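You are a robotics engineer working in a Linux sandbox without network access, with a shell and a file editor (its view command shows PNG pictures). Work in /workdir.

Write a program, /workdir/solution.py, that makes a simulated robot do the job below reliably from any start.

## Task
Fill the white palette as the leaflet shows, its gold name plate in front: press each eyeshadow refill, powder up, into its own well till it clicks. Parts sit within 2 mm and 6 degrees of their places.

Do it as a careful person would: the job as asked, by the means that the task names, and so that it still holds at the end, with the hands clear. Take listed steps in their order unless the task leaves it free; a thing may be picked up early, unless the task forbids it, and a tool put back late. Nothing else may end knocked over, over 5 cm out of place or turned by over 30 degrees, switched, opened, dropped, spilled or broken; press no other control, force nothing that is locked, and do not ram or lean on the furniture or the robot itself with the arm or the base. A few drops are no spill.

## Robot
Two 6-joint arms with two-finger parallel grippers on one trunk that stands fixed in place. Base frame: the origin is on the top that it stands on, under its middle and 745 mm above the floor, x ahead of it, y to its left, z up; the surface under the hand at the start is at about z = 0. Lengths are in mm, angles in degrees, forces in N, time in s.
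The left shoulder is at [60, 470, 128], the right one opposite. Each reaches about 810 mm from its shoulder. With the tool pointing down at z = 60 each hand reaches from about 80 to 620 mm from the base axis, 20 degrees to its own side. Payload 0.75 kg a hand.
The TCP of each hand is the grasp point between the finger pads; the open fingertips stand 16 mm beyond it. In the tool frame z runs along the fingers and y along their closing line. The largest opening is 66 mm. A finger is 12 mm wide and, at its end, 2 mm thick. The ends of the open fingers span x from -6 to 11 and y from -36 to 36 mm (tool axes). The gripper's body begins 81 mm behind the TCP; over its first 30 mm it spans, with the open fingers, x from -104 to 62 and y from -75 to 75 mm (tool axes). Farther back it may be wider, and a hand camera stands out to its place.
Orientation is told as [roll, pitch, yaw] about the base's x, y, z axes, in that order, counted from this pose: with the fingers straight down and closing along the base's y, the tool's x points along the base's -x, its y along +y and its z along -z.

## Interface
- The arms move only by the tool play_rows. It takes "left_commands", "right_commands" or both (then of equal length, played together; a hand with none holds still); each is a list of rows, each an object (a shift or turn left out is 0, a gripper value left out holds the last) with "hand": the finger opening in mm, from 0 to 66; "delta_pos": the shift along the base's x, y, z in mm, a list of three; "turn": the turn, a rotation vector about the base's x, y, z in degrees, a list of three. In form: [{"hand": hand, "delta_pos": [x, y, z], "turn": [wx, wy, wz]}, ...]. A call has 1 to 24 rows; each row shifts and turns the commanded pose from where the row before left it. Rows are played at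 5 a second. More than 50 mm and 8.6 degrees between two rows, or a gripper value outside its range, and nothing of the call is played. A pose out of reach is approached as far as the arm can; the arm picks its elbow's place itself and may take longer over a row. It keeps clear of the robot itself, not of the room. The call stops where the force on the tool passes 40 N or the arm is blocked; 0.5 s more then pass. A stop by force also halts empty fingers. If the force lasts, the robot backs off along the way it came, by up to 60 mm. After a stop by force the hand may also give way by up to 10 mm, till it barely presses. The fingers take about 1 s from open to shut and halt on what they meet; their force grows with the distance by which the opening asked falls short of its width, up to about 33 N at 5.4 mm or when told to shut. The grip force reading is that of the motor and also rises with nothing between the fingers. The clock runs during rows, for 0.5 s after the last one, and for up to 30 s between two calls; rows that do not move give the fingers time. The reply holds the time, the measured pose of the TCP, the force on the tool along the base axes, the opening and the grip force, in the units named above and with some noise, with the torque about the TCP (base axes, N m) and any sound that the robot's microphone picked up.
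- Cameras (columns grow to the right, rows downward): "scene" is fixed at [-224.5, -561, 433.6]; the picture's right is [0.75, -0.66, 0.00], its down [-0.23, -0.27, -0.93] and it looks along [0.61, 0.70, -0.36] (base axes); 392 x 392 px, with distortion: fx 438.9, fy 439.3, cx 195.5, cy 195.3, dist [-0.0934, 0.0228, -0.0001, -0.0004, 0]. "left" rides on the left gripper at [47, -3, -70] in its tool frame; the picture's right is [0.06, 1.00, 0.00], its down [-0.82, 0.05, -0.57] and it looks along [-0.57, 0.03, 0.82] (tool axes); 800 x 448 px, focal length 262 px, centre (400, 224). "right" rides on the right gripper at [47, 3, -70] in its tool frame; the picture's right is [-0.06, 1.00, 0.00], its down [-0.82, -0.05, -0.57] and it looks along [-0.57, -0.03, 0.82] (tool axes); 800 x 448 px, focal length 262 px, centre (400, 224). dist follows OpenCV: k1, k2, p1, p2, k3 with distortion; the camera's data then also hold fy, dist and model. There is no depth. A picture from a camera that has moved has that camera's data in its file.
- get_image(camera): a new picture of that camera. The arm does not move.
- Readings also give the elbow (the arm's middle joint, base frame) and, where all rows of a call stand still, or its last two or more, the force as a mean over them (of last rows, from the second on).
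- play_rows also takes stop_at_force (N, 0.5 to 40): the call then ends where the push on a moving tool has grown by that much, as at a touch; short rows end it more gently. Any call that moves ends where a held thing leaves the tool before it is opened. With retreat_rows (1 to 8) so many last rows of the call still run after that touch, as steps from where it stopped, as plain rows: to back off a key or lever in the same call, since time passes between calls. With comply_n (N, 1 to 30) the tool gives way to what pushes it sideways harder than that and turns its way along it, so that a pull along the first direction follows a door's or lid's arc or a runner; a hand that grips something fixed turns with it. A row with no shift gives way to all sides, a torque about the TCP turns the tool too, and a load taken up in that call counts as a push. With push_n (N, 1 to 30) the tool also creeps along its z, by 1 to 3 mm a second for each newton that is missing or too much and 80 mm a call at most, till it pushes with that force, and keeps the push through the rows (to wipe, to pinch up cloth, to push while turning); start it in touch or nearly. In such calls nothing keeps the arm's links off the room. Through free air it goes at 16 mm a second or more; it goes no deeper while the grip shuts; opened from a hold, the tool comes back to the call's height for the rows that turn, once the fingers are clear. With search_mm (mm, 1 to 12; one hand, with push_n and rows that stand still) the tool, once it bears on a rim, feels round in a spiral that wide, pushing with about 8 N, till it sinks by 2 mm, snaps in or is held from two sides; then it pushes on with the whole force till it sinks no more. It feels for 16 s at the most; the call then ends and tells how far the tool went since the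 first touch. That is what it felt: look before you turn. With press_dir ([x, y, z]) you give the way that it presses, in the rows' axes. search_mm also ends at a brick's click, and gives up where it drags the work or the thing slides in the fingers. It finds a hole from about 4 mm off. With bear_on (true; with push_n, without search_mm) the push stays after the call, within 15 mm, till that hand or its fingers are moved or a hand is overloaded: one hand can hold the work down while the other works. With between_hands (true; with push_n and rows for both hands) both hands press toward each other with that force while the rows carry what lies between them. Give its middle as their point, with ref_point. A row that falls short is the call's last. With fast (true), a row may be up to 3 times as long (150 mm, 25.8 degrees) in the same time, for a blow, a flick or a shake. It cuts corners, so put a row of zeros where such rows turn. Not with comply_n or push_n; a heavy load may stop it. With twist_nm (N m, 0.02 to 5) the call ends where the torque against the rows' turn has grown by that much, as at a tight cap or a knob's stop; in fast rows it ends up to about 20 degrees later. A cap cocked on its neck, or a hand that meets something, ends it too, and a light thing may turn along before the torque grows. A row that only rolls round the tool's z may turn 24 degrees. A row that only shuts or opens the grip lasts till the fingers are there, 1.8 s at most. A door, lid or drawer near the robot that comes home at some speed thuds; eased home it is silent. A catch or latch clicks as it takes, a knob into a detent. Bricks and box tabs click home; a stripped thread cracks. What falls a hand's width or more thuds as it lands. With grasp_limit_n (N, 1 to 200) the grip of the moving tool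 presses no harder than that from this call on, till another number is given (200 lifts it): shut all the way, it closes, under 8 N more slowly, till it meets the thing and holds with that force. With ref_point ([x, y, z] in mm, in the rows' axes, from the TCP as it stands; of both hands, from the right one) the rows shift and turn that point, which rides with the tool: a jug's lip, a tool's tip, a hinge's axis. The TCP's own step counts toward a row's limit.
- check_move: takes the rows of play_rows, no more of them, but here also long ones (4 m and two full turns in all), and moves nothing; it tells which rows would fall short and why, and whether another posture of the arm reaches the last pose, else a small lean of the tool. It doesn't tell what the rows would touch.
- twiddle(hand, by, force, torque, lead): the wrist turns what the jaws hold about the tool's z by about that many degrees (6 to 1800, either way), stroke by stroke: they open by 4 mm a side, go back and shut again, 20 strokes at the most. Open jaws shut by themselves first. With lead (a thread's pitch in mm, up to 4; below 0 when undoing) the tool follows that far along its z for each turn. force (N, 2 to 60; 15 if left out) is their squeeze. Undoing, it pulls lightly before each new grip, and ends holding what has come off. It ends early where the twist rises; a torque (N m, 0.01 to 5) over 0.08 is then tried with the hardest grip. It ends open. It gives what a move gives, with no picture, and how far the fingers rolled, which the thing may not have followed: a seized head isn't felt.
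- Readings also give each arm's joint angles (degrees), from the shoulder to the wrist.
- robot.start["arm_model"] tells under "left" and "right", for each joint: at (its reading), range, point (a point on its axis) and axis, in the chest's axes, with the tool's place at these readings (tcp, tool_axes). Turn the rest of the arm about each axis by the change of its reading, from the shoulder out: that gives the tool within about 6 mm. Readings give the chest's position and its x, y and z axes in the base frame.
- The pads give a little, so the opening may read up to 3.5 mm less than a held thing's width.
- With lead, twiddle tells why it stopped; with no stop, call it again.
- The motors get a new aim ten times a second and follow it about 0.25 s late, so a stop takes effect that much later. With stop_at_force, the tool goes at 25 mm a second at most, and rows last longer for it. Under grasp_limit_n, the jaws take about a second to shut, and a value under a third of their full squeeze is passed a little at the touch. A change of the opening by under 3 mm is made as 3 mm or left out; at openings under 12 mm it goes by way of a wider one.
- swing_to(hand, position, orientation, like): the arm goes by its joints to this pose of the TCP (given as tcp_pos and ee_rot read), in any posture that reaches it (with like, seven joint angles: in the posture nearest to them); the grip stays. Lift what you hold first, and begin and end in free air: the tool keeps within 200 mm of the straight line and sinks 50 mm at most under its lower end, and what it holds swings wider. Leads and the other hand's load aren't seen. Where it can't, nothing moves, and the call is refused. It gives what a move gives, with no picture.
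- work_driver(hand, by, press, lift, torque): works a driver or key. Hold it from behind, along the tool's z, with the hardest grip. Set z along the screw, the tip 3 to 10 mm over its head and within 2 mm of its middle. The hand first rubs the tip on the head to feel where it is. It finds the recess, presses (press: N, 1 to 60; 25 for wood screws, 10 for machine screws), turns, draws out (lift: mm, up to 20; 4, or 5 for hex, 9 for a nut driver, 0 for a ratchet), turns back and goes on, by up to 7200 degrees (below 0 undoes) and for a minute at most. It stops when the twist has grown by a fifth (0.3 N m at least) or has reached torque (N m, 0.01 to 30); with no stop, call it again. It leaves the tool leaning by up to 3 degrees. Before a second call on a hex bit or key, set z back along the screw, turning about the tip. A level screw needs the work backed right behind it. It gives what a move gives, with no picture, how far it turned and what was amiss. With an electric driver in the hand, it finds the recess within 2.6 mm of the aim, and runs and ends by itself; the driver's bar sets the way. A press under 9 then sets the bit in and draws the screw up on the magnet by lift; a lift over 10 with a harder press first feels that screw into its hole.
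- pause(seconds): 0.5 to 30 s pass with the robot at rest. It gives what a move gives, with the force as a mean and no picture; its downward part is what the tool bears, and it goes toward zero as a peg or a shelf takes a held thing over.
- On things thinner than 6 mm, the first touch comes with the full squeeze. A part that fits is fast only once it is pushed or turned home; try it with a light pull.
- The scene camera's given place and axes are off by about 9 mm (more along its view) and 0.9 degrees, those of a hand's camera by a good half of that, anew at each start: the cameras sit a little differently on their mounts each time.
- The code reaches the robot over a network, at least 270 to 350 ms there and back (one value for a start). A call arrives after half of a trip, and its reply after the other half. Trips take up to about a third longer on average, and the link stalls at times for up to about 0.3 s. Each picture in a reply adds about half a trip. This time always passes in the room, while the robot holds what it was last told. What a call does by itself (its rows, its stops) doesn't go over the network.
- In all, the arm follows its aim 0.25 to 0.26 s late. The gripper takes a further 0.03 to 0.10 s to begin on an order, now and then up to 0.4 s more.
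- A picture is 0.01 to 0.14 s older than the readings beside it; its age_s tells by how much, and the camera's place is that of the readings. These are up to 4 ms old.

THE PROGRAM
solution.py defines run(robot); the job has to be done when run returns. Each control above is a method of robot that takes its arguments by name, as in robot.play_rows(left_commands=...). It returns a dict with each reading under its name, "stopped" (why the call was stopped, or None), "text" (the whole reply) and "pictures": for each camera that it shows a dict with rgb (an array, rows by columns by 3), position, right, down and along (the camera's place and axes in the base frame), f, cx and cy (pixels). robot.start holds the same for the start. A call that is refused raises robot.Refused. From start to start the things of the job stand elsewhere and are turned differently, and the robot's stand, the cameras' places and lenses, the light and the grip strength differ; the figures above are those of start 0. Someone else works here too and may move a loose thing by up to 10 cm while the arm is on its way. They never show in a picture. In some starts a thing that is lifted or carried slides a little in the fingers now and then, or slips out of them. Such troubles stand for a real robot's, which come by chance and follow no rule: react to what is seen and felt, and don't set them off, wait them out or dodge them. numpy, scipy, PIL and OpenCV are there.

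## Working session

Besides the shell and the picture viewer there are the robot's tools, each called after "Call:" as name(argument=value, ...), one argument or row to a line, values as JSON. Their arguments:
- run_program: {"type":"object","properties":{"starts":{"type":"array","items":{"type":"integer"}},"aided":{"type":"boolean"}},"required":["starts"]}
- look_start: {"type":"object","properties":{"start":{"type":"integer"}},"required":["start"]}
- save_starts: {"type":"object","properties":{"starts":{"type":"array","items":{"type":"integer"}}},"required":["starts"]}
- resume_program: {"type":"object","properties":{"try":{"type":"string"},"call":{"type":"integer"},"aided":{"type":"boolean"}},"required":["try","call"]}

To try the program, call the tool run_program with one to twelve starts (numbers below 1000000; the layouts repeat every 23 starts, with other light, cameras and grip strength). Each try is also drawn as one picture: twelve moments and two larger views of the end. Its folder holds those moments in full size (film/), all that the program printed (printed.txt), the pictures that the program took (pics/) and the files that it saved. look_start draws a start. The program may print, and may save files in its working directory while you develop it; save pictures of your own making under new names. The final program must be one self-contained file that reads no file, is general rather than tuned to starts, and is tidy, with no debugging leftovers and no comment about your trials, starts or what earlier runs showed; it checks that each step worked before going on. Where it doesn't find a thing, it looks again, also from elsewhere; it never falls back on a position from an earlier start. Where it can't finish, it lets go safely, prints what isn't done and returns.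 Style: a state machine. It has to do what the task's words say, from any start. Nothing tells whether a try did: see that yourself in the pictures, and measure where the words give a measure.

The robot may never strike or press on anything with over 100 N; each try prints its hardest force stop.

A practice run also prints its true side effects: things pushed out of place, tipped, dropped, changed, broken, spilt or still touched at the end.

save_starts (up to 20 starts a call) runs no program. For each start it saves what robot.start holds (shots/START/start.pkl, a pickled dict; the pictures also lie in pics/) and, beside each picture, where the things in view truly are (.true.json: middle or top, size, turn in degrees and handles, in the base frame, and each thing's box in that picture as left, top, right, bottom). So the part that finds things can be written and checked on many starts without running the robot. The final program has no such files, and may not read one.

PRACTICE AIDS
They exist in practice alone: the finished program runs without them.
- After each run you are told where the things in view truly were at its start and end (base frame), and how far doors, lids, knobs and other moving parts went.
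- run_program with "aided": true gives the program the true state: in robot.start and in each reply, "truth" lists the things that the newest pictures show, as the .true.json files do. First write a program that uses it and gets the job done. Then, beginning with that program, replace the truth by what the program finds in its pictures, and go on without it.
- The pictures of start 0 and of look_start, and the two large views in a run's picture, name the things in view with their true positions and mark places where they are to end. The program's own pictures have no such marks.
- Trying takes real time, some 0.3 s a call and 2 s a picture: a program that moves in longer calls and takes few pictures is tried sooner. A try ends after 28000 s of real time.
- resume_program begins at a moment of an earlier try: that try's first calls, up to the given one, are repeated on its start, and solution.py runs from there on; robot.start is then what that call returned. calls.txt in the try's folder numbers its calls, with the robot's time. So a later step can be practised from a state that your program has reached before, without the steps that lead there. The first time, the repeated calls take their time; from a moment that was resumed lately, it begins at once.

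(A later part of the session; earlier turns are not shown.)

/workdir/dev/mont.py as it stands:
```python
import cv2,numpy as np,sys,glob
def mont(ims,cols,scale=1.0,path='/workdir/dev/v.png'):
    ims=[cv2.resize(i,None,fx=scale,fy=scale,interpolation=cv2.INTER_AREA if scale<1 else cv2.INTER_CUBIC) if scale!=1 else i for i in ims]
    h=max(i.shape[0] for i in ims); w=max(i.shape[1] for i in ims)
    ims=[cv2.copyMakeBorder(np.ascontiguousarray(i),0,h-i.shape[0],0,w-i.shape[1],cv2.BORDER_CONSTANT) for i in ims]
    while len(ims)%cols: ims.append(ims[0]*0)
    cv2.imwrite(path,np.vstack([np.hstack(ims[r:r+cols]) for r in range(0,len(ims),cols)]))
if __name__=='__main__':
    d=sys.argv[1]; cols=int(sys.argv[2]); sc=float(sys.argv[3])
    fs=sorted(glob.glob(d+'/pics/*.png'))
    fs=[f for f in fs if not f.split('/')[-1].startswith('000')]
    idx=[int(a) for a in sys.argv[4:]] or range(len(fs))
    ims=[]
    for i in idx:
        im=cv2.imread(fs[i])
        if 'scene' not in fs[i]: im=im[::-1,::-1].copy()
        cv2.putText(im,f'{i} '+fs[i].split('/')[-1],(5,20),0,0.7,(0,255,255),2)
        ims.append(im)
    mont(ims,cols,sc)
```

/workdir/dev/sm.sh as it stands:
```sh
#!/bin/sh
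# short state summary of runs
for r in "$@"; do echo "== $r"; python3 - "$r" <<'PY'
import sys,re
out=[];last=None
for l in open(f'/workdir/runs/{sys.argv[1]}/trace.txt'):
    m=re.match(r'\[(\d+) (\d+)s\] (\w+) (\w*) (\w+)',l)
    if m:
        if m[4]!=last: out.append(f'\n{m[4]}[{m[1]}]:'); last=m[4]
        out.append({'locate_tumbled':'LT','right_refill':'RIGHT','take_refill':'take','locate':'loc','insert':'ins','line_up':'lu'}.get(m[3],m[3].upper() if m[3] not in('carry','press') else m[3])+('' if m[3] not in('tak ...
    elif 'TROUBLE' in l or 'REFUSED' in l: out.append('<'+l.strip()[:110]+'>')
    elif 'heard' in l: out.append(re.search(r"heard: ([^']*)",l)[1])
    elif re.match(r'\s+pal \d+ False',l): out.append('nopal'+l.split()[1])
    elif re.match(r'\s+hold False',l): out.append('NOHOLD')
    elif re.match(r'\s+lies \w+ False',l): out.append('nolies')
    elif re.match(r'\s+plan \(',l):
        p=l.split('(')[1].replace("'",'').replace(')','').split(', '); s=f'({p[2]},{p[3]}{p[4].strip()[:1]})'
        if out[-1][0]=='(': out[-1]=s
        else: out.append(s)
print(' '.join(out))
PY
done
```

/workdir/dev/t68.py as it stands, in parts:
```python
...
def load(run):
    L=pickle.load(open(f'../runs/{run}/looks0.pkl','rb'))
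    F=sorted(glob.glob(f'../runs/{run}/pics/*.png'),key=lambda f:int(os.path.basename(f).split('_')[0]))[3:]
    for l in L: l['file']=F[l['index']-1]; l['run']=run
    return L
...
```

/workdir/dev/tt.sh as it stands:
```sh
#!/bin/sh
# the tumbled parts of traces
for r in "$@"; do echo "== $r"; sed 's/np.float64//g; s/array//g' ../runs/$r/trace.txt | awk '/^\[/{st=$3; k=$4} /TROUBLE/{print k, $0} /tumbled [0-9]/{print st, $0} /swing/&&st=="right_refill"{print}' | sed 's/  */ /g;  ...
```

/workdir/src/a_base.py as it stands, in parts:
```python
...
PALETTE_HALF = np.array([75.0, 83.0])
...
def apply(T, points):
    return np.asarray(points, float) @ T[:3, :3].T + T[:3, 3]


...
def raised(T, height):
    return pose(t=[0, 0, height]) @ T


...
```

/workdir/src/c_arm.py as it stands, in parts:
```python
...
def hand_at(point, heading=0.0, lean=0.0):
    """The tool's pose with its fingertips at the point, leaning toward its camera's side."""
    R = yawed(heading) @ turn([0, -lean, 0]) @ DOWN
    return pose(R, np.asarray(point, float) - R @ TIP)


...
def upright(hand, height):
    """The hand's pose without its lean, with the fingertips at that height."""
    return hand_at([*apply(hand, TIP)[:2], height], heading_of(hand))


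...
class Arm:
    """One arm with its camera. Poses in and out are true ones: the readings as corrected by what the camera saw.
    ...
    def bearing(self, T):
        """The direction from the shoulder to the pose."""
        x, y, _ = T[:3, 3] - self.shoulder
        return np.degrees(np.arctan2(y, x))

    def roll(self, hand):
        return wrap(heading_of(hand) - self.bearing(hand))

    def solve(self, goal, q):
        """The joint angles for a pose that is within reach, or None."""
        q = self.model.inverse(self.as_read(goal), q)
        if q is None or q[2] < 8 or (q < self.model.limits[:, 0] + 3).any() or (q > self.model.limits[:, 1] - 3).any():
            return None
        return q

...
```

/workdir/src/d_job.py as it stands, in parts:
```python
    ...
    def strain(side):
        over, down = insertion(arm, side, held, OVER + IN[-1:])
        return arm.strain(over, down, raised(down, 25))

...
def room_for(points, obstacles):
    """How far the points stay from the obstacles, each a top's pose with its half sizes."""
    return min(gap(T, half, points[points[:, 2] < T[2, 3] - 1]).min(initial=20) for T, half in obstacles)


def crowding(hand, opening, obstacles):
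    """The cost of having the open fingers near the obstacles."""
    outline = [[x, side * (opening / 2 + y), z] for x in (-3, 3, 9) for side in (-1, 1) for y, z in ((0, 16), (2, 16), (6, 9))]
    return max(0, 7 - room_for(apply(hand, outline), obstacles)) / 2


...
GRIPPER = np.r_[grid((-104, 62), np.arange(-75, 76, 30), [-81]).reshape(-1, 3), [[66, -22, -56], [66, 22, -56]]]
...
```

Call:
run_program(
  starts=[625,627,628,629,630,631],
  aided=true,
)

```text
start 625: the program ran to its end; ended at 1054 s after 447 calls; force stops 0; side effects: none; picture: runs/036_start625/film.png
truly, at the start (base frame, mm): white refill palette middle [289.0, -16.0, 17.0], turned 172.0 degrees; cream eyeshadow refill middle [365.0, -265.0, 16.0], turned -90.0 degrees; pink eyeshadow refill middle [245.0, 115.0, 16.0], turned -90.0 degrees; gold eyeshadow refill middle [245.0, -195.0, 16.0], turned -90.0 degrees; orange eyeshadow refill middle [365.0, 185.0, 16.0], turned -90.0 degrees; red eyeshadow refill middle [365.0, 115.0, 16.0], turned -90.0 degrees; purple eyeshadow refill middle [245.0, -265.0, 16.0], turned -90.0 degrees; teal eyeshadow refill middle [251.0, 199.0, 16.0], turned -55.0 degrees; brown eyeshadow refill middle [365.0, -195.0, 16.0], turned -90.0 degrees; black eyeshadow refill middle [305.0, 150.0, 16.0], turned -90.0 degrees; grey work board middle [325.0, -40.0, 5.0], turned -90.0 degrees; palette leaflet middle [592.0, -40.0, 133.0], turned -90.0 degrees
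truly, at the end (base frame, mm): white refill palette middle [303.0, -21.0, 17.0], turned -87.0 degrees; cream eyeshadow refill middle [354.0, 28.0, 25.0], turned -88.0 degrees; pink eyeshadow refill middle [357.0, -18.0, 25.0], turned -86.0 degrees; gold eyeshadow refill middle [359.0, -64.0, 25.0], turned 3.0 degrees; orange eyeshadow refill middle [308.0, 25.0, 25.0], turned -176.0 degrees; red eyeshadow refill middle [311.0, -21.0, 25.0], turned 95.0 degrees; purple eyeshadow refill middle [313.0, -67.0, 25.0], turned -87.0 degrees; teal eyeshadow refill middle [262.0, 22.0, 25.0], turned -86.0 degrees; brown eyeshadow refill middle [265.0, -23.0, 25.0], turned 95.0 degrees; black eyeshadow refill middle [267.0, -69.0, 25.0], turned 4.0 degrees
carry: the held thing left the tool
take_refill: the refill is not where it was
carry: the held thing left the tool
carry: the held thing left the tool
carry: the held thing left the tool
carry: the held thing left the tool
All refills have clicked into their wells.
calls 447 t 1054 cpu 123

start 627: the program ran to its end; ended at 899 s after 411 calls; force stops 0; side effects: none; picture: runs/036_start627/film.png
truly, at the start (base frame, mm): white refill palette middle [297.0, -40.0, 17.0], turned -90.0 degrees; cream eyeshadow refill middle [349.0, -249.0, 16.0], turned 64.0 degrees; pink eyeshadow refill middle [245.0, 115.0, 16.0], turned -90.0 degrees; gold eyeshadow refill middle [245.0, -195.0, 16.0], turned -90.0 degrees; orange eyeshadow refill middle [365.0, 185.0, 16.0], turned -90.0 degrees; red eyeshadow refill middle [365.0, 115.0, 16.0], turned -90.0 degrees; purple eyeshadow refill middle [245.0, -265.0, 16.0], turned -90.0 degrees; teal eyeshadow refill middle [251.0, 167.0, 16.0],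 turned -75.0 degrees; brown eyeshadow refill middle [365.0, -195.0, 16.0], turned -90.0 degrees; black eyeshadow refill middle [305.0, 150.0, 16.0], turned -90.0 degrees; grey work board middle [325.0, -40.0, 5.0], turned -90.0 degrees; palette leaflet middle [600.0, -23.0, 133.0], turned -90.0 degrees
truly, at the end (base frame, mm): white refill palette middle [317.0, -29.0, 17.0], turned -86.0 degrees; cream eyeshadow refill middle [368.0, 21.0, 25.0], turned 93.0 degrees; pink eyeshadow refill middle [371.0, -25.0, 25.0], turned -87.0 degrees; gold eyeshadow refill middle [374.0, -71.0, 25.0], turned 3.0 degrees; orange eyeshadow refill middle [322.0, 18.0, 25.0], turned -176.0 degrees; red eyeshadow refill middle [325.0, -28.0, 25.0], turned -86.0 degrees; purple eyeshadow refill middle [328.0, -74.0, 25.0], turned 94.0 degrees; teal eyeshadow refill middle [276.0, 15.0, 25.0], turned -86.0 degrees; brown eyeshadow refill middle [279.0, -31.0, 25.0], turned 92.0 degrees; black eyeshadow refill middle [282.0, -77.0, 25.0], turned -176.0 degrees
carry: the held thing left the tool
carry: the held thing left the tool
carry: the held thing left the tool
carry: the held thing left the tool
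carry: the held thing left the tool
All refills have clicked into their wells.
calls 411 t 898 cpu 91

start 628: the program ran to its end; ended at 929 s after 413 calls; force stops 0; side effects: none; picture: runs/036_start628/film.png
truly, at the start (base frame, mm): white refill palette middle [297.0, 10.0, 17.0], turned -90.0 degrees; cream eyeshadow refill middle [365.0, -215.0, 16.0], turned -90.0 degrees; pink eyeshadow refill middle [245.0, 165.0, 16.0], turned -90.0 degrees; gold eyeshadow refill middle [245.0, -145.0, 16.0], turned -90.0 degrees; orange eyeshadow refill middle [365.0, 235.0, 16.0], turned -90.0 degrees; red eyeshadow refill middle [365.0, 165.0, 16.0], turned -90.0 degrees; purple eyeshadow refill middle [245.0, -215.0, 16.0], turned -90.0 degrees; teal eyeshadow refill middle [259.0, 217.0, 16.0], turned -81.0 degrees; brown eyeshadow refill middle [365.0, -145.0, 16.0], turned -90.0 degrees; black eyeshadow refill middle [305.0, 200.0, 16.0], turned -90.0 degrees; grey work board middle [325.0, 10.0, 5.0], turned -90.0 degrees; palette leaflet middle [592.0, 10.0, 133.0], turned -90.0 degrees
truly, at the end (base frame, mm): white refill palette middle [312.0, 3.0, 17.0], turned -90.0 degrees; cream eyeshadow refill middle [366.0, 49.0, 25.0], turned 0.0 degrees; pink eyeshadow refill middle [366.0, 3.0, 25.0], turned -90.0 degrees; gold eyeshadow refill middle [365.0, -43.0, 25.0], turned -91.0 degrees; orange eyeshadow refill middle [320.0, 49.0, 25.0], turned 180.0 degrees; red eyeshadow refill middle [320.0, 3.0, 25.0], turned -180.0 degrees; purple eyeshadow refill middle [319.0, -43.0, 25.0], turned -91.0 degrees; teal eyeshadow refill middle [274.0, 49.0, 25.0], turned -89.0 degrees; brown eyeshadow refill middle [274.0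, 3.0, 25.0], turned -90.0 degrees; black eyeshadow refill middle [273.0, -43.0, 25.0], turned -90.0 degrees
take_refill: the refill is not where it was
carry: the held thing left the tool
carry: the held thing left the tool
carry: the held thing left the tool
carry: the held thing left the tool
carry: the held thing left the tool
All refills have clicked into their wells.
calls 413 t 929 cpu 103

start 629: the program ran to its end; ended at 1396 s after 560 calls; force stops 0; side effects: none; picture: runs/036_start629/film.png
truly, at the start (base frame, mm): white refill palette middle [297.0, 60.0, 17.0], turned -90.0 degrees; cream eyeshadow refill middle [365.0, -165.0, 16.0], turned -90.0 degrees; pink eyeshadow refill middle [245.0, 215.0, 16.0], turned -90.0 degrees; gold eyeshadow refill middle [245.0, -95.0, 16.0], turned -90.0 degrees; orange eyeshadow refill middle [365.0, 285.0, 16.0], turned -90.0 degrees; red eyeshadow refill middle [365.0, 215.0, 16.0], turned -90.0 degrees; purple eyeshadow refill middle [245.0, -165.0, 16.0], turned -90.0 degrees; teal eyeshadow refill middle [245.0, 285.0, 16.0], turned -90.0 degrees; brown eyeshadow refill middle [368.0, -84.0, 16.0], turned 178.0 degrees; black eyeshadow refill middle [305.0, 250.0, 16.0], turned -90.0 degrees; grey work board middle [325.0, 60.0, 5.0], turned -90.0 degrees; palette leaflet middle [592.0, 60.0, 133.0], turned -90.0 degrees
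truly, at the end (base frame, mm): white refill palette middle [311.0, 50.0, 17.0], turned -90.0 degrees; cream eyeshadow refill middle [365.0, 96.0, 25.0], turned 1.0 degrees; pink eyeshadow refill middle [365.0, 50.0, 25.0], turned -90.0 degrees; gold eyeshadow refill middle [365.0, 4.0, 25.0], turned -91.0 degrees; orange eyeshadow refill middle [319.0, 96.0, 25.0], turned -90.0 degrees; red eyeshadow refill middle [319.0, 50.0, 24.0], turned 91.0 degrees; purple eyeshadow refill middle [319.0, 4.0, 25.0], turned -90.0 degrees; teal eyeshadow refill middle [273.0, 95.0, 25.0], turned 92.0 degrees; brown eyeshadow refill middle [273.0, 49.0, 25.0], turned 0.0 degrees; black eyeshadow refill middle [228.0, -59.0, 16.0], turned -57.0 degrees; grey work board middle [325.0, 60.0, 5.0], turned -90.0 degrees
carry: the held thing left the tool
carry: the held thing left the tool
carry: the held thing left the tool
carry: the held thing left the tool
carry: the held thing left the tool
Not done: well 7, its refill clicked, but does not show in place.
calls 560 t 1396 cpu 221

start 630: the program ran to its end; ended at 1987 s after 757 calls; force stops 0; side effects: none; picture: runs/036_start630/film.png
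truly, at the start (base frame, mm): white refill palette middle [297.0, 10.0, 17.0], turned -90.0 degrees; cream eyeshadow refill middle [365.0, -215.0, 16.0], turned -90.0 degrees; pink eyeshadow refill middle [245.0, 165.0, 16.0], turned -90.0 degrees; gold eyeshadow refill middle [245.0, -145.0, 16.0], turned -90.0 degrees; orange eyeshadow refill middle [378.0, 218.0, 16.0], turned -82.0 degrees; red eyeshadow refill middle [365.0, 165.0, 16.0], turned -90.0 degrees; purple eyeshadow refill middle [245.0, -215.0, 16.0], turned -90.0 degrees; teal eyeshadow refill middle [245.0, 235.0, 16.0], turned -90.0 degrees; brown eyeshadow refill middle [361.0, -163.0, 16.0], turned 78.0 degrees; black eyeshadow refill middle [305.0, 200.0, 16.0], turned -90.0 degrees; grey work board middle [325.0, 10.0, 5.0], turned -90.0 degrees; palette leaflet middle [594.0, 21.0, 133.0], turned -90.0 degrees
truly, at the end (base frame, mm): white refill palette middle [310.0, 12.0, 17.0], turned -89.0 degrees; cream eyeshadow refill middle [363.0, 58.0, 25.0], turned 90.0 degrees; pink eyeshadow refill middle [364.0, 12.0, 25.0], turned -89.0 degrees; gold eyeshadow refill middle [364.0, -34.0, 25.0], turned 1.0 degrees; orange eyeshadow refill middle [340.0, 46.0, 35.0], turned 110.0 degrees; red eyeshadow refill middle [318.0, 12.0, 25.0], turned -179.0 degrees; purple eyeshadow refill middle [318.0, -34.0, 25.0], turned -89.0 degrees; teal eyeshadow refill middle [271.0, 57.0, 25.0], turned -89.0 degrees; brown eyeshadow refill middle [272.0, 12.0, 25.0], turned -180.0 degrees; black eyeshadow refill middle [272.0, -34.0, 25.0], turned -89.0 degrees
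carry: the held thing left the tool
take_refill: the refill is not where it was
carry: the held thing left the tool
carry: the held thing left the tool
carry: the held thing left the tool
locate_tumbled: the tumbled refill is out of reach
locate_tumbled: the tumbled refill is out of reach
locate_tumbled: the tumbled refill is out of reach
locate_tumbled: the tumbled refill is out of reach
locate_tumbled: the tumbled refill is out of reach
locate_tumbled: the tumbled refill is out of reach
locate_tumbled: the tumbled refill is out of reach
locate_tumbled: the tumbled refill is out of reach
locate_tumbled: the tumbled refill is out of reach
locate_tumbled: the tumbled refill is out of reach
locate_tumbled: the tumbled refill is out of reach
locate_tumbled: the tumbled refill is out of reach
locate_tumbled: the tumbled refill is out of reach
locate_tumbled: the tumbled refill is out of reach
carry: the held thing left the tool
Not done: well 3, its refill clicked, but does not show in place.
Not done: well 6, its refill was lost, or could not be turned powder up.
calls 757 t 1987 cpu 420

start 631: the program ran to its end; ended at 719 s after 343 calls; force stops 0; side effects: none; picture: runs/036_start631/film.png
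truly, at the start (base frame, mm): white refill palette middle [296.0, 125.0, 17.0], turned 76.0 degrees; cream eyeshadow refill middle [368.0, -95.0, 16.0], turned -149.0 degrees; pink eyeshadow refill middle [245.0, 265.0, 16.0], turned -90.0 degrees; gold eyeshadow refill middle [245.0, -45.0, 16.0], turned -90.0 degrees; orange eyeshadow refill middle [365.0, 335.0, 16.0], turned -90.0 degrees; red eyeshadow refill middle [353.0, 264.0, 16.0], turned 92.0 degrees; purple eyeshadow refill middle [245.0, -115.0, 16.0], turned -90.0 degrees; teal eyeshadow refill middle [245.0, 335.0, 16.0], turned -90.0 degrees; brown eyeshadow refill middle [365.0, -45.0, 16.0], turned -90.0 degrees; black eyeshadow refill middle [305.0, 300.0, 16.0], turned -90.0 degrees; grey work board middle [325.0, 110.0, 5.0], turned -90.0 degrees; palette leaflet middle [592.0, 110.0, 133.0], turned -90.0 degrees
truly, at the end (base frame, mm): white refill palette middle [309.0, 109.0, 17.0], turned -94.0 degrees; cream eyeshadow refill middle [366.0, 152.0, 25.0], turned -94.0 degrees; pink eyeshadow refill middle [363.0, 106.0, 25.0], turned -93.0 degrees; gold eyeshadow refill middle [360.0, 60.0, 25.0], turned -93.0 degrees; orange eyeshadow refill middle [320.0, 155.0, 25.0], turned 178.0 degrees; red eyeshadow refill middle [317.0, 109.0, 25.0], turned -92.0 degrees; purple eyeshadow refill middle [314.0, 63.0, 25.0], turned -94.0 degrees; teal eyeshadow refill middle [275.0, 158.0, 25.0], turned 176.0 degrees; brown eyeshadow refill middle [271.0, 112.0, 25.0], turned -93.0 degrees; black eyeshadow refill middle [268.0, 66.0, 25.0], turned 177.0 degrees; grey work board middle [325.0, 110.0, 5.0], turned -90.0 degrees
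carry: the left arm cannot reach [374. -91.  96.]
carry: the left arm cannot reach [ 252. -112.   96.]
carry: the held thing left the tool
carry: the held thing left the tool
carry: the left arm cannot reach [368. -41.  96.]
All refills have clicked into their wells.
calls 343 t 719 cpu 96
```

```bash
cd /workdir/dev; sh sm.sh 036_start629 036_start630 | cut -c1-700; grep -n "snap" ../runs/036_start629/trace.txt | cut -c1-150; sh tt.sh 036_start630 | grep -A8 "^orange" | head -14; sh tt.sh 036_start629
```

```text
== 036_start629

[0]: BEGIN nopal0 nopal0 SURVEY 
gold[9]: loc (12,44) take/r carry lu ins press/r snap 
pink[33]: loc (0,44) take/l carry lu ins press/l snap 
cream[57]: loc (0,44r) nopal60 (0,44r) take/r SET_DOWN loc (12,44) nopal76 (0,44) take/l carry lu ins press/l snap 
purple[97]: loc (12,44) take/r carry lu ins press/r snap 
red[122]: loc (0,44) take/l <TROUBLE injected drop [279.1 146.5  62.2]> RECOVER SURVEY nolies LT nolies SURVEY nolies nopal145 nolies nolies LT nolies RIGHT SURVEY nolies LT nolies RIGHT nopal183 SURVEY nolies LT RIGHT SURVEY loc (0,44) take/l carry lu ins press/l snap 
orange[230]: loc (0,44) nopal232 (0,44) take/l <TROUBLE injected drop [272.2 217.5  65.7]> RECOVER SURVEY loc (0,44) take/l carry lu ins press/l snap 
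black[270]: loc (0,44) take/l <TROUBLE injected drop [320.7  70.9  63.1]> RECOVER SURVEY nolies LT nolies SURVEY nolies LT nolies RIGHT pop snap 
brown[306]: loc (12,44) take/r <TROUBLE injected drop [302.4 -48.4  71. ]> RECOVER SURVEY nolies nolies LT nolies RIGHT SURVEY nolies LT nolies RIGHT SURVEY nolies LT nolies RIGHT nopal367 nopal376 SURVEY nolies LT nolies RIGHT SURVEY nolies LT nolies RIGHT nopal414 SURVEY nolies LT RIGHT SURVEY loc (12,44) take/l carry lu carry carry lu carry SET_DOWN loc (12,44) nopal468 (12,44) take/l carry lu carry carry lu ins press/l snap 
teal[496]: loc (0,44) nopal498 (0,44) take/l <TROUBLE injected drop [256.9 107.6  71.4]> RECOVER SURVEY nolies LT nolies RIGHT SURVEY loc (12,44) take/l carry lu ins press/l snap 
[552]: INSPECT nolies nolies nolies nolies FINISH
== 036_start630

[0]: BEGIN SURVEY 
gold[3]: loc (0,44) take/r <TROUBLE injected drop [334.  -54.8  67.9]> RECOVER SURVEY nolies LT nolies RIGHT SURVEY nolies LT nolies RIGHT SURVEY nolies LT nolies RIGHT SURVEY nolies LT nolies RIGHT SURVEY nolies LT nolies RIGHT SURVEY nolies LT nolies RIGHT SURVEY nolies LT nolies RIGHT SURVEY nolies nolies nolies nolies LT nolies RIGHT SURVEY nolies LT nolies RIGHT SURVEY nolies LT nolies RIGHT SURVEY nolies LT nolies RIGHT SURVEY nolies LT nolies RIGHT SURVEY nolies LT nolies RIGHT nopal236 SURVEY nolies LT nolies RIGHT nopal260 SURVEY loc (12,44) take/r carry lu ins press/r snap 
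pink[290]: loc (12,44) take/l <TROUBLE the refill is not where it was> RECOVER SURVEY loc (12,44) take/l carry lu ins press/l snap 
cream[321]: loc (24,44) nopal324 (24,44) take/r <TROUBLE injected drop [332.2 -28.1  71.5]> RECOVER SURVEY nolies LT nolies RIGHT SURVEY loc (24,44) take/l carry lu ins press/l snap 
purple[389]: loc (0,44) take/r carry lu ins press/r snap 
red[413]: loc (12,44) take/l <TROUBLE injected drop [281.   31.2  65.5]> RECOVER SURVEY nolies LT nolies RIGHT nopal446 SURVEY nolies LT RIGHT nopal463 SURVEY loc (12,44) take/r carry lu ins press/r snap 
orange[492]: loc (0,44) nopal495 (0,44) take/l <TROUBLE injected drop [327.6  76.   68.4]> RECOVER SURVEY nolies LT <TROUBLE the tumbled refill is out of reach> RECOVER SURVEY nolies LT <TROUBLE the tumbled refill is out of reach> RECOVER SURVEY nolies LT <TROUBLE the tumbled refill is out of reach> RECOVER SURVEY nolies nolies nolies LT <TROUBLE the tumbled refill is out of reach> RECOVER SURVEY nolies LT <TROUBLE the tumbled refill is out of reach> RECOVER SURVEY nolies LT <TROUBLE the tumbled refill is out of reach> RECOVER SURVEY nolies nolies LT <TROUBLE the tumbled refill is out of reach> RECOVER SURVEY nolies nolies nolies LT <TROUBLE the tumbled refill is out of reach> RECOVER SURVEY
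black[659]: loc (12,44) take/l carry lu ins press/l snap 
brown[682]: loc (0,44) nopal685 (0,44) take/r <TROUBLE injected drop [ 311.3 -152.9   68.7]> RECOVER SURVEY loc (0,44) take/r carry lu ins press/r snap 
teal[723]: loc (0,44) take/l carry lu ins press/l snap 
[747]: INSPECT nolies nolies nolies nolies nolies FINISH
31:   call 32 play_rows ['heard: snap'] None
50:   call 56 play_rows ['heard: snap'] None
80:   call 96 play_rows ['heard: snap'] None
99:   call 121 play_rows ['heard: snap'] None
201:   call 229 play_rows ['heard: snap'] None
231:   call 269 play_rows ['heard: snap'] None
267:   call 300 play_rows ['heard: snap'] None
440:   call 495 play_rows ['heard: snap'] None
487:   call 551 play_rows ['heard: snap'] None
orange TROUBLE injected drop [327.6 76. 68.4]
 sv 510 0.58 ([339.9, 53.1, 37.8]), 172, 16) true ([337, 47, 36], 111, 163)
orange TROUBLE the tumbled refill is out of reach
 sv 512 0.56 ([340.5, 53.5, 36. ]), 178, 16) true ([337, 47, 36], 111, 163)
orange TROUBLE the tumbled refill is out of reach
 sv 514 0.56 ([341.5, 53.2, 37.9]), 169, 18) true ([337, 47, 36], 111, 163)
orange TROUBLE the tumbled refill is out of reach
 sv 516 0.54 False true ([337, 47, 36], 111, 163)
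 sv 518 0 False true ([337, 47, 36], 111, 163)
 sv 521 0.64 ([342.5, 53.9, 39.9]), 161, 18) true ([337, 47, 36], 111, 163)
orange TROUBLE the tumbled refill is out of reach
 sv 523 0.57 ([341.1, 53. , 36. ]), 171, 19) true ([337, 47, 36], 111, 163)
orange TROUBLE the tumbled refill is out of reach
 sv 525 0.56 ([341.6, 53.4, 37.5]), 172, 17) true ([337, 47, 36], 111, 163)
== 036_start629
red TROUBLE injected drop [279.1 146.5 62.2]
 sv 139 0.65 ([379.6, 282.5, 15. ]), 180, 86) true ([281, 169, 16], 79, 180)
 LT 141 0 False true ([281, 169, 16], 79, 180)
 sv 143 0 False true ([281, 169, 16], 79, 180)
 sv 145 0 False true ([281, 169, 16], 79, 180)
 sv 148 0 False true ([281, 169, 16], 79, 180)
 sv 151 0.85 ([290.9, 163. , 15. ]), 180, 76) true ([281, 169, 16], 79, 180)
 LT 154 0.79 ([279.6, 176.4, 15. ]), 180, -16) true ([281, 169, 16], 79, 180)
 swing left [([279.6, 176.4, 15. ]), -52, 0), ([223.5, -42.9, 15.5]), 12, 0)] ends 180
 RR 157 0.74 ([284.8, 175.6, 18.8]), 172, -16) true ([281, 169, 16], 79, 180)
 sv 169 0.7 ([226.6, -44.2, 18.3]), 170, 32) true ([221, -51, 16], 125, 180)
 LT 172 0.79 ([219.8, -54.3, 18.5]), 171, 32) true ([221, -51, 16], 125, 180)
 swing right [([219.8, -54.3, 18.5]), -128, 45), ([223.5, -58.9, 15.5]), 21, -33)] ends 97
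 RR 175 0.87 ([220.5, -59.1, 16.1]), 178, 32) true ([221, -51, 16], 125, 180)
 sv 189 0.92 ([227. , -54. , 23.3]), 90, 0) true ([227, -49, 24], 94, 90)
 LT 191 0.93 ([227.9, -52.7, 23.3]), 90, 0) true ([227, -49, 24], 94, 90)
 swing right [([227.9, -52.7, 23.3]), 22, 12), ([223.5, -58.9, 15.5]), 21, -33)] ends 45
 RR 194 0.95 ([228. , -52.7, 23.3]), 90, 0) true ([227, -49, 24], 94, 90)
orange TROUBLE injected drop [272.2 217.5 65.7]
black TROUBLE injected drop [320.7 70.9 63.1]
 sv 287 0.8 ([334.8, 69. , 28.4]), 9, 22) true ([327, 68, 38], -154, 0)
 LT 289 0 False true ([327, 68, 38], -154, 0)
 sv 291 0.82 ([333.3, 70.4, 28.3]), 8, 22) true ([327, 68, 38], -154, 0)
 LT 293 0.74 ([339. , 70.9, 30. ]), 5, 19) true ([327, 68, 38], -154, 0)
 swing left [([339. , 70.9, 30. ]), 74, 0), ([223.5, -50.9, 15.5]), 12, 0)] ends 5
 RR 296 0.86 ([332.7, 74.9, 30. ]), 1, 23) true ([327, 68, 38], -154, 0)
brown TROUBLE injected drop [302.4 -48.4 71. ]
 sv 324 0.51 False true ([292, -58, 16], -104, 180)
 sv 326 0.58 ([291.7, -61.1, 20.9]), 160, 159) true ([292, -58, 16], -104, 180)
 LT 328 0.78 ([216.5, -49.5, 15. ]), 180, 32) true ([292, -58, 16], -104, 180)
 swing right [([216.5, -49.5, 15. ]), 53, 45), ([223.5, -50.9, 15.5]), 50, -33)] ends 102
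 RR 331 0.65 ([225.8, -50.8, 15. ]), 180, 28) true ([292, -58, 16], -104, 180)
 sv 344 0.75 ([224.8, -43.2, 25.2]), 91, -153) true ([292, -58, 16], -104, 180)
 LT 346 0.8 ([225.9, -41.8, 24.8]), 92, -150) true ([292, -58, 16], -104, 180)
 swing right [([225.9, -41.8, 24.8]), 51, 0), ([287.5, -82.9, 15.5]), -61, 45)] ends 47
 RR 349 0.78 ([224.3, -45.6, 24.8]), 97, -150) true ([292, -58, 16], -104, 180)
 sv 362 0.66 ([293.5, -60.9, 15. ]), 178, 72) true ([293, -57, 16], -104, 180)
 LT 364 0.7 ([236.3, -67.1, 15. ]), 180, 82) true ([293, -57, 16], -104, 180)
 swing right [([236.3, -67.1, 15. ]), 107, 45), ([223.5, -58.9, 15.5]), 51, -33)] ends 102
 RR 367 0.58 ([227.4, -64.3, 15. ]), 180, 82) true ([293, -57, 16], -104, 180)
 sv 382 0.78 ([220.5, -51.4, 23.3]), 90, 42) true ([293, -57, 16], -104, 180)
 LT 384 0.9 ([220.9, -50.3, 24. ]), 91, 44) true ([293, -57, 16], -104, 180)
 swing right [([220.9, -50.3, 24. ]), 66, 45), ([223.5, -66.9, 15.5]), 51, -33)] ends 13
 RR 387 0.83 ([230.2, -46.6, 24. ]), 91, 44) true ([293, -57, 16], -104, 180)
 sv 400 0.69 ([292.9, -65.4, 15. ]), 180, 72) true ([293, -57, 16], -104, 180)
 LT 402 0.85 ([291.9, -65.5, 15. ]), 180, 72) true ([293, -57, 16], -104, 180)
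 swing right [([291.9, -65.5, 15. ]), -79, 45), ([223.5, -66.9, 15.5]), 51, -33)] ends 102
 RR 405 0.83 ([294.3, -70.9, 16.2]), 180, 72) true ([293, -57, 16], -104, 180)
 sv 420 0.78 ([225.8, -54.6, 32.5]), 88, 26) true ([224, -52, 37], 31, 90)
 LT 422 0.82 ([223.7, -57.3, 38.7]), 90, 26) true ([224, -52, 37], 31, 90)
 swing right [([223.7, -57.3, 38.7]), 49, 45), ([223.5, -66.9, 15.5]), 51, -33)] ends 12
 RR 425 0.58 ([232.6, -47.2, 34.6]), 90, 26) true ([224, -52, 37], 31, 90)
teal TROUBLE injected drop [256.9 107.6 71.4]
 sv 512 0.73 ([246.2, 92.5, 26. ]), 0, 70) true ([242, 87, 32], 165, 0)
 LT 514 0.88 ([247.4, 90.2, 29.5]), 7, 68) true ([242, 87, 32], 165, 0)
 swing left [([247.4, 90.2, 29.5]), 42, 0), ([231.5, -50.9, 15.5]), 12, 0)] ends 7
 RR 517 0.81 ([247.5, 92.8, 29.5]), 7, 68) true ([242, 87, 32], 165, 0)
```

```bash
cd /workdir/dev; sh tt.sh 036_start630 | sed -n 2,62p; grep -n "let go" ../runs/036_start630/trace.txt | head -14 | sed 's/  */ /g' | tr '\n' ' '
```

```text
gold TROUBLE injected drop [334. -54.8 67.9]
 sv 20 0.68 ([410.1, -65.1, 17.7]), 175, 88) true ([415, -82, 16], -99, 180)
 LT 22 0.73 ([410.9, -72.9, 15. ]), 180, -2) true ([415, -82, 16], -99, 180)
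 swing right [([410.9, -72.9, 15. ]), 39, 0), ([264. , -122.4, 15.5]), 0, 0)] ends 180
 RR 25 0.69 ([412.5, -73.7, 18.8]), 176, -4) true ([415, -82, 16], -99, 180)
 sv 37 0.63 ([266.2, -121.1, 15. ]), 180, 60) true ([271, -131, 16], -125, 180)
 LT 39 0.79 ([260.6, -119.3, 16.6]), 177, 60) true ([271, -131, 16], -125, 180)
 swing right [([260.6, -119.3, 16.6]), 0, 0), ([288. , -98.4, 15.5]), 2, 0)] ends 177
 RR 42 0.72 ([266.5, -121.5, 16.6]), 176, 59) true ([271, -131, 16], -125, 180)
 sv 54 0.62 ([287.8, -98.1, 15. ]), 180, 60) true ([292, -108, 16], -125, 180)
 LT 56 0.6 ([288.5, -98.3, 15. ]), 180, 58) true ([292, -108, 16], -125, 180)
 swing right [([288.5, -98.3, 15. ]), 0, 0), ([280. , -90.4, 15.5]), 0, 0)] ends 180
 RR 59 0.7 ([287.3, -99. , 16.9]), 176, 60) true ([292, -108, 16], -125, 180)
 sv 71 0.59 ([283.6, -90. , 15. ]), 180, 62) true ([288, -100, 16], -123, 180)
 LT 73 0.76 ([280.2, -89.3, 15. ]), 180, 62) true ([288, -100, 16], -123, 180)
 swing right [([280.2, -89.3, 15. ]), 2, 0), ([280. , -98.4, 15.5]), 1, 0)] ends 180
 RR 76 0.7 ([284. , -90.6, 15. ]), 180, 60) true ([288, -100, 16], -123, 180)
 sv 88 0.59 ([281.6, -97.8, 15. ]), 180, 58) true ([286, -108, 16], -125, 180)
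 LT 90 0.82 ([276.7, -94. , 15. ]), 178, 60) true ([286, -108, 16], -125, 180)
 swing right [([276.7, -94. , 15. ]), 0, 0), ([264. , -122.4, 15.5]), 0, 0)] ends 178
 RR 93 0.71 ([281.9, -97.6, 15. ]), 180, 60) true ([286, -108, 16], -125, 180)
 sv 105 0.62 ([262.8, -121.1, 15. ]), 180, 60) true ([267, -131, 16], -125, 180)
 LT 107 0.63 ([262.8, -121.5, 15. ]), 178, 60) true ([267, -131, 16], -125, 180)
 swing right [([262.8, -121.5, 15. ]), 0, 0), ([280. , -90.4, 15.5]), 0, 0)] ends 178
 RR 110 0.69 ([262.7, -121.6, 15. ]), 180, 60) true ([267, -131, 16], -125, 180)
 sv 122 0.57 ([280.5, -90.3, 15. ]), 180, 62) true ([285, -100, 16], -125, 180)
 LT 124 0.76 ([277.2, -89.1, 15. ]), 178, 60) true ([285, -100, 16], -125, 180)
 swing right [([277.2, -89.1, 15. ]), 0, 0), ([288. , -90.4, 15.5]), 1, 0)] ends 178
 RR 127 0.71 ([281.1, -90.5, 15. ]), 180, 60) true ([285, -100, 16], -125, 180)
 sv 139 0.55 False true ([291, -102, 16], -125, 180)
 sv 141 0.5 False true ([291, -102, 16], -125, 180)
 sv 144 0 False true ([291, -102, 16], -125, 180)
 sv 146 0.67 ([280.8, -87.3, 16.8]), 176, 58) true ([291, -102, 16], -125, 180)
 LT 148 0.82 ([280.9, -88.3, 15. ]), 180, 60) true ([291, -102, 16], -125, 180)
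 swing right [([280.9, -88.3, 15. ]), 0, 0), ([288. , -90.4, 15.5]), 1, 0)] ends 180
 RR 151 0.73 ([286.2, -91.9, 16.9]), 176, 58) true ([291, -102, 16], -125, 180)
 sv 163 0.59 ([288.6, -90.7, 15. ]), 180, 60) true ([293, -100, 16], -125, 180)
 LT 165 0.63 ([289.2, -90.4, 15. ]), 180, 58) true ([293, -100, 16], -125, 180)
 swing right [([289.2, -90.4, 15. ]), -1, 0), ([264. , -106.4, 15.5]), -1, 0)] ends 180
 RR 168 0.68 ([288.9, -91.6, 15. ]), 180, 58) true ([293, -100, 16], -125, 180)
 sv 180 0.61 ([264.7, -106.9, 15. ]), 180, 62) true ([269, -117, 16], -124, 180)
 LT 182 0.76 ([261.7, -105.1, 15. ]), 180, 60) true ([269, -117, 16], -124, 180)
 swing right [([261.7, -105.1, 15. ]), -1, 0), ([264. , -122.4, 15.5]), 0, 0)] ends 180
 RR 185 0.7 ([264.9, -107. , 15. ]), 180, 60) true ([269, -117, 16], -124, 180)
 sv 197 0.6 ([265.4, -120.8, 15. ]), 180, 62) true ([270, -131, 16], -124, 180)
 LT 199 0.8 ([259.7, -118.5, 15. ]), 180, 62) true ([270, -131, 16], -124, 180)
 swing right [([259.7, -118.5, 15. ]), 2, 0), ([264. , -122.4, 15.5]), 0, 0)] ends 180
 RR 202 0.68 ([265.9, -120.6, 15. ]), 178, 60) true ([270, -131, 16], -124, 180)
 sv 214 0.59 ([263.5, -124.2, 15. ]), 180, 58) true ([268, -133, 16], -126, 180)
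 LT 216 0.66 ([263.6, -123.7, 15. ]), 180, 58) true ([268, -133, 16], -126, 180)
 swing right [([263.6, -123.7, 15. ]), -2, 0), ([248. , -122.4, 15.5]), -2, 0)] ends 180
 RR 219 0.68 ([263.4, -123.7, 15. ]), 180, 58) true ([268, -133, 16], -126, 180)
 sv 231 0.6 ([247.8, -122.5, 15. ]), 180, 60) true ([253, -132, 16], -124, 180)
 LT 233 0.81 ([247.2, -120. , 15. ]), 180, 60) true ([253, -132, 16], -124, 180)
 swing right [([247.2, -120. , 15. ]), -93, 45), ([288. , -98.4, 15.5]), 1, -33)] ends 102
 RR 236 0.77 ([235.3, -125.6, 11.1]), 176, 64) true ([253, -132, 16], -124, 180)
 sv 249 0.85 ([287.7, -98.2, 23.3]), 92, -22) true ([293, -108, 24], -28, 90)
 LT 251 0.83 ([283.2, -95.2, 23.3]), 94, -22) true ([293, -108, 24], -28, 90)
 swing right [([283.2, -95.2, 23.3]), 9, 12), ([264. , -122.4, 15.5]), 0, -33)] ends 49
 RR 254 0.89 ([288.8, -98.7, 23.3]), 90, -22) true ([293, -108, 24], -28, 90)
pink TROUBLE the refill is not where it was
33: let go 10 [ 265.5 -123.5 16. ] 50: let go 10 [287.4 -99.2 14.3] 67: let go 10 [282.8 -92.1 12.6] 84: let go 9 [281.5 -98.8 11.4] 101: let go 9 [ 262.8 -122. 10.4] 118: let go 9 [280. -92.2 11.3] 135: let go 9 [286.6 -93.1 11.1] 164: let go 10 [287.9 -91.5 13.3] 181: let go 9 [ 264. -108.1 11.3] 198: let go 9 [ 264.3 -121.4 13.2] 215: let go 9 [ 263.9 -123.3 12.1] 232: let go 9 [ 247.7 -123. 12.2] 249: let go 23 [288.5 -98.8 18.8] 266: let go 28 [ 264.2 -122.8 17.6] 
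```

```bash
cd /workdir/dev; cat > t71.py <<'EOF'
from t68 import *
np.set_printoptions(precision=1,suppress=True,linewidth=200)
class R: pass
r=R(); r.start=pickle.load(open('../runs/036_start630/start.pkl','rb'))
arms=[Arm(r,s,[]) for s in ('right','left')]
L=load('036_start630')
l=[l for l in L if l['n']==39][0]
obst=[(l['palette'],PALETTE_HALF)]+[(T,15.) for T in l['others']]
print(l['palette'][:3,3],[T[:2,3] for T in l['others']])
for p in ([260.6,-119.3,16],[288,-98,16],[247,-120,16]):
  for arm in arms:
    for h in (60,150,240,330):
        hand=hand_at(p,h,45); g=apply(raised(hand,-10),GRIPPER)
        q=arm.solve(hand,[-arm.sign * arm.bearing(hand), 30, 50, 0, 100, arm.sign * arm.roll(hand)])
        print(p,arm.side,h,'roll',round(arm.roll(hand)),'room',round(room_for(g,obst)),'strain',np.array([arm.strain(hand),arm.strain(raised(hand,45)),arm.strain(upright(hand,80))]),'crowd',round(crowding(hand,46,obst),1),q)
EOF
python3 t71.py
```

```text
[275.5  24.2  25. ] [array([ 366.2, -196.5]), array([ 356.6, -142.8]), array([ 241.2, -204. ]), array([311.6, 206.2]), array([249.4, 176. ]), array([386.5, 220.8]), array([253.3, 244.4]), array([343. , 184.8])]
[260.6, -119.3, 16] right 60 roll 0 room -5 strain [inf inf  0.] crowd 0.0 [ 60.4   5.5 140.9   1.4 -11.4  -1.1]
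[260.6, -119.3, 16] right 150 roll 91 room -10 strain [1.4 1.3 0.7] crowd 0.0 [  39.8   29.2  100.1   43.4   75.  -131.3]
[260.6, -119.3, 16] right 240 roll 180 room -24 strain [inf inf inf] crowd 0.0 None
[260.6, -119.3, 16] right 330 roll -92 room 9 strain [1.4 1.3 0.7] crowd 0.0 [ 80.6  29.4  99.8 -43.1  75.3 131.3]
[260.6, -119.3, 16] left 60 roll 132 room -5 strain [inf inf inf] crowd 0.0 None
[260.6, -119.3, 16] left 150 roll -139 room -10 strain [inf inf inf] crowd 0.0 None
[260.6, -119.3, 16] left 240 roll -49 room -24 strain [0.6 0.6 inf] crowd 0.0 [ 59.   47.   66.3  50.2  53.5 -87.4]
[260.6, -119.3, 16] left 330 roll 42 room 9 strain [0.6 0.5 inf] crowd 0.0 [ 82.2  43.6  72.8 -51.7  45.4  83.9]
[288, -98, 16] right 60 roll 2 room 4 strain [inf inf  0.] crowd 0.0 [ 57.7   9.8 134.2 -10.3  -9.    8.5]
[288, -98, 16] right 150 roll 93 room 6 strain [1.4 1.3 0.7] crowd 0.0 [  39.7   34.4   90.3   42.6   78.4 -128.2]
[288, -98, 16] right 240 roll -179 room -43 strain [inf inf inf] crowd 0.0 None
[288, -98, 16] right 330 roll -90 room -20 strain [1.3 1.2 0.6] crowd 0.0 [ 77.7  33.3  92.5 -43.9  76.1 127.2]
[288, -98, 16] left 60 roll 129 room 4 strain [inf inf inf] crowd 0.0 None
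[288, -98, 16] left 150 roll -142 room 6 strain [inf inf inf] crowd 0.0 None
[288, -98, 16] left 240 roll -53 room -43 strain [0.7 0.6 inf] crowd 0.0 [ 55.3  46.3  67.5  50.6  55.8 -90.7]
[288, -98, 16] left 330 roll 39 room -20 strain [0.6 0.5 inf] crowd 0.0 [ 78.8  40.6  78.6 -53.7  41.3  84.5]
[247, -120, 16] right 60 roll -2 room 8 strain [inf inf  0.] crowd 0.0 [ 63.    4.5 142.4  10.4 -12.   -8. ]
[247, -120, 16] right 150 roll 89 room 0 strain [1.4 1.3 0.6] crowd 0.0 [  40.9   27.6  103.    44.2   73.4 -131.6]
[247, -120, 16] right 240 roll 178 room -24 strain [inf inf inf] crowd 0.0 None
[247, -120, 16] right 330 roll -93 room 20 strain [1.5 1.4 0.7] crowd 0.0 [ 82.4  29.  100.5 -42.3  76.  132.6]
[247, -120, 16] left 60 roll 133 room 8 strain [inf inf inf] crowd 0.0 None
[247, -120, 16] left 150 roll -138 room 0 strain [inf inf inf] crowd 0.0 None
[247, -120, 16] left 240 roll -48 room -24 strain [0.6 0.6 inf] crowd 0.0 [ 60.3  45.7  68.8  50.9  51.9 -87.7]
[247, -120, 16] left 330 roll 43 room 20 strain [0.6 0.5 inf] crowd 0.0 [ 83.7  43.4  73.1 -51.9  46.3  85.3]
```

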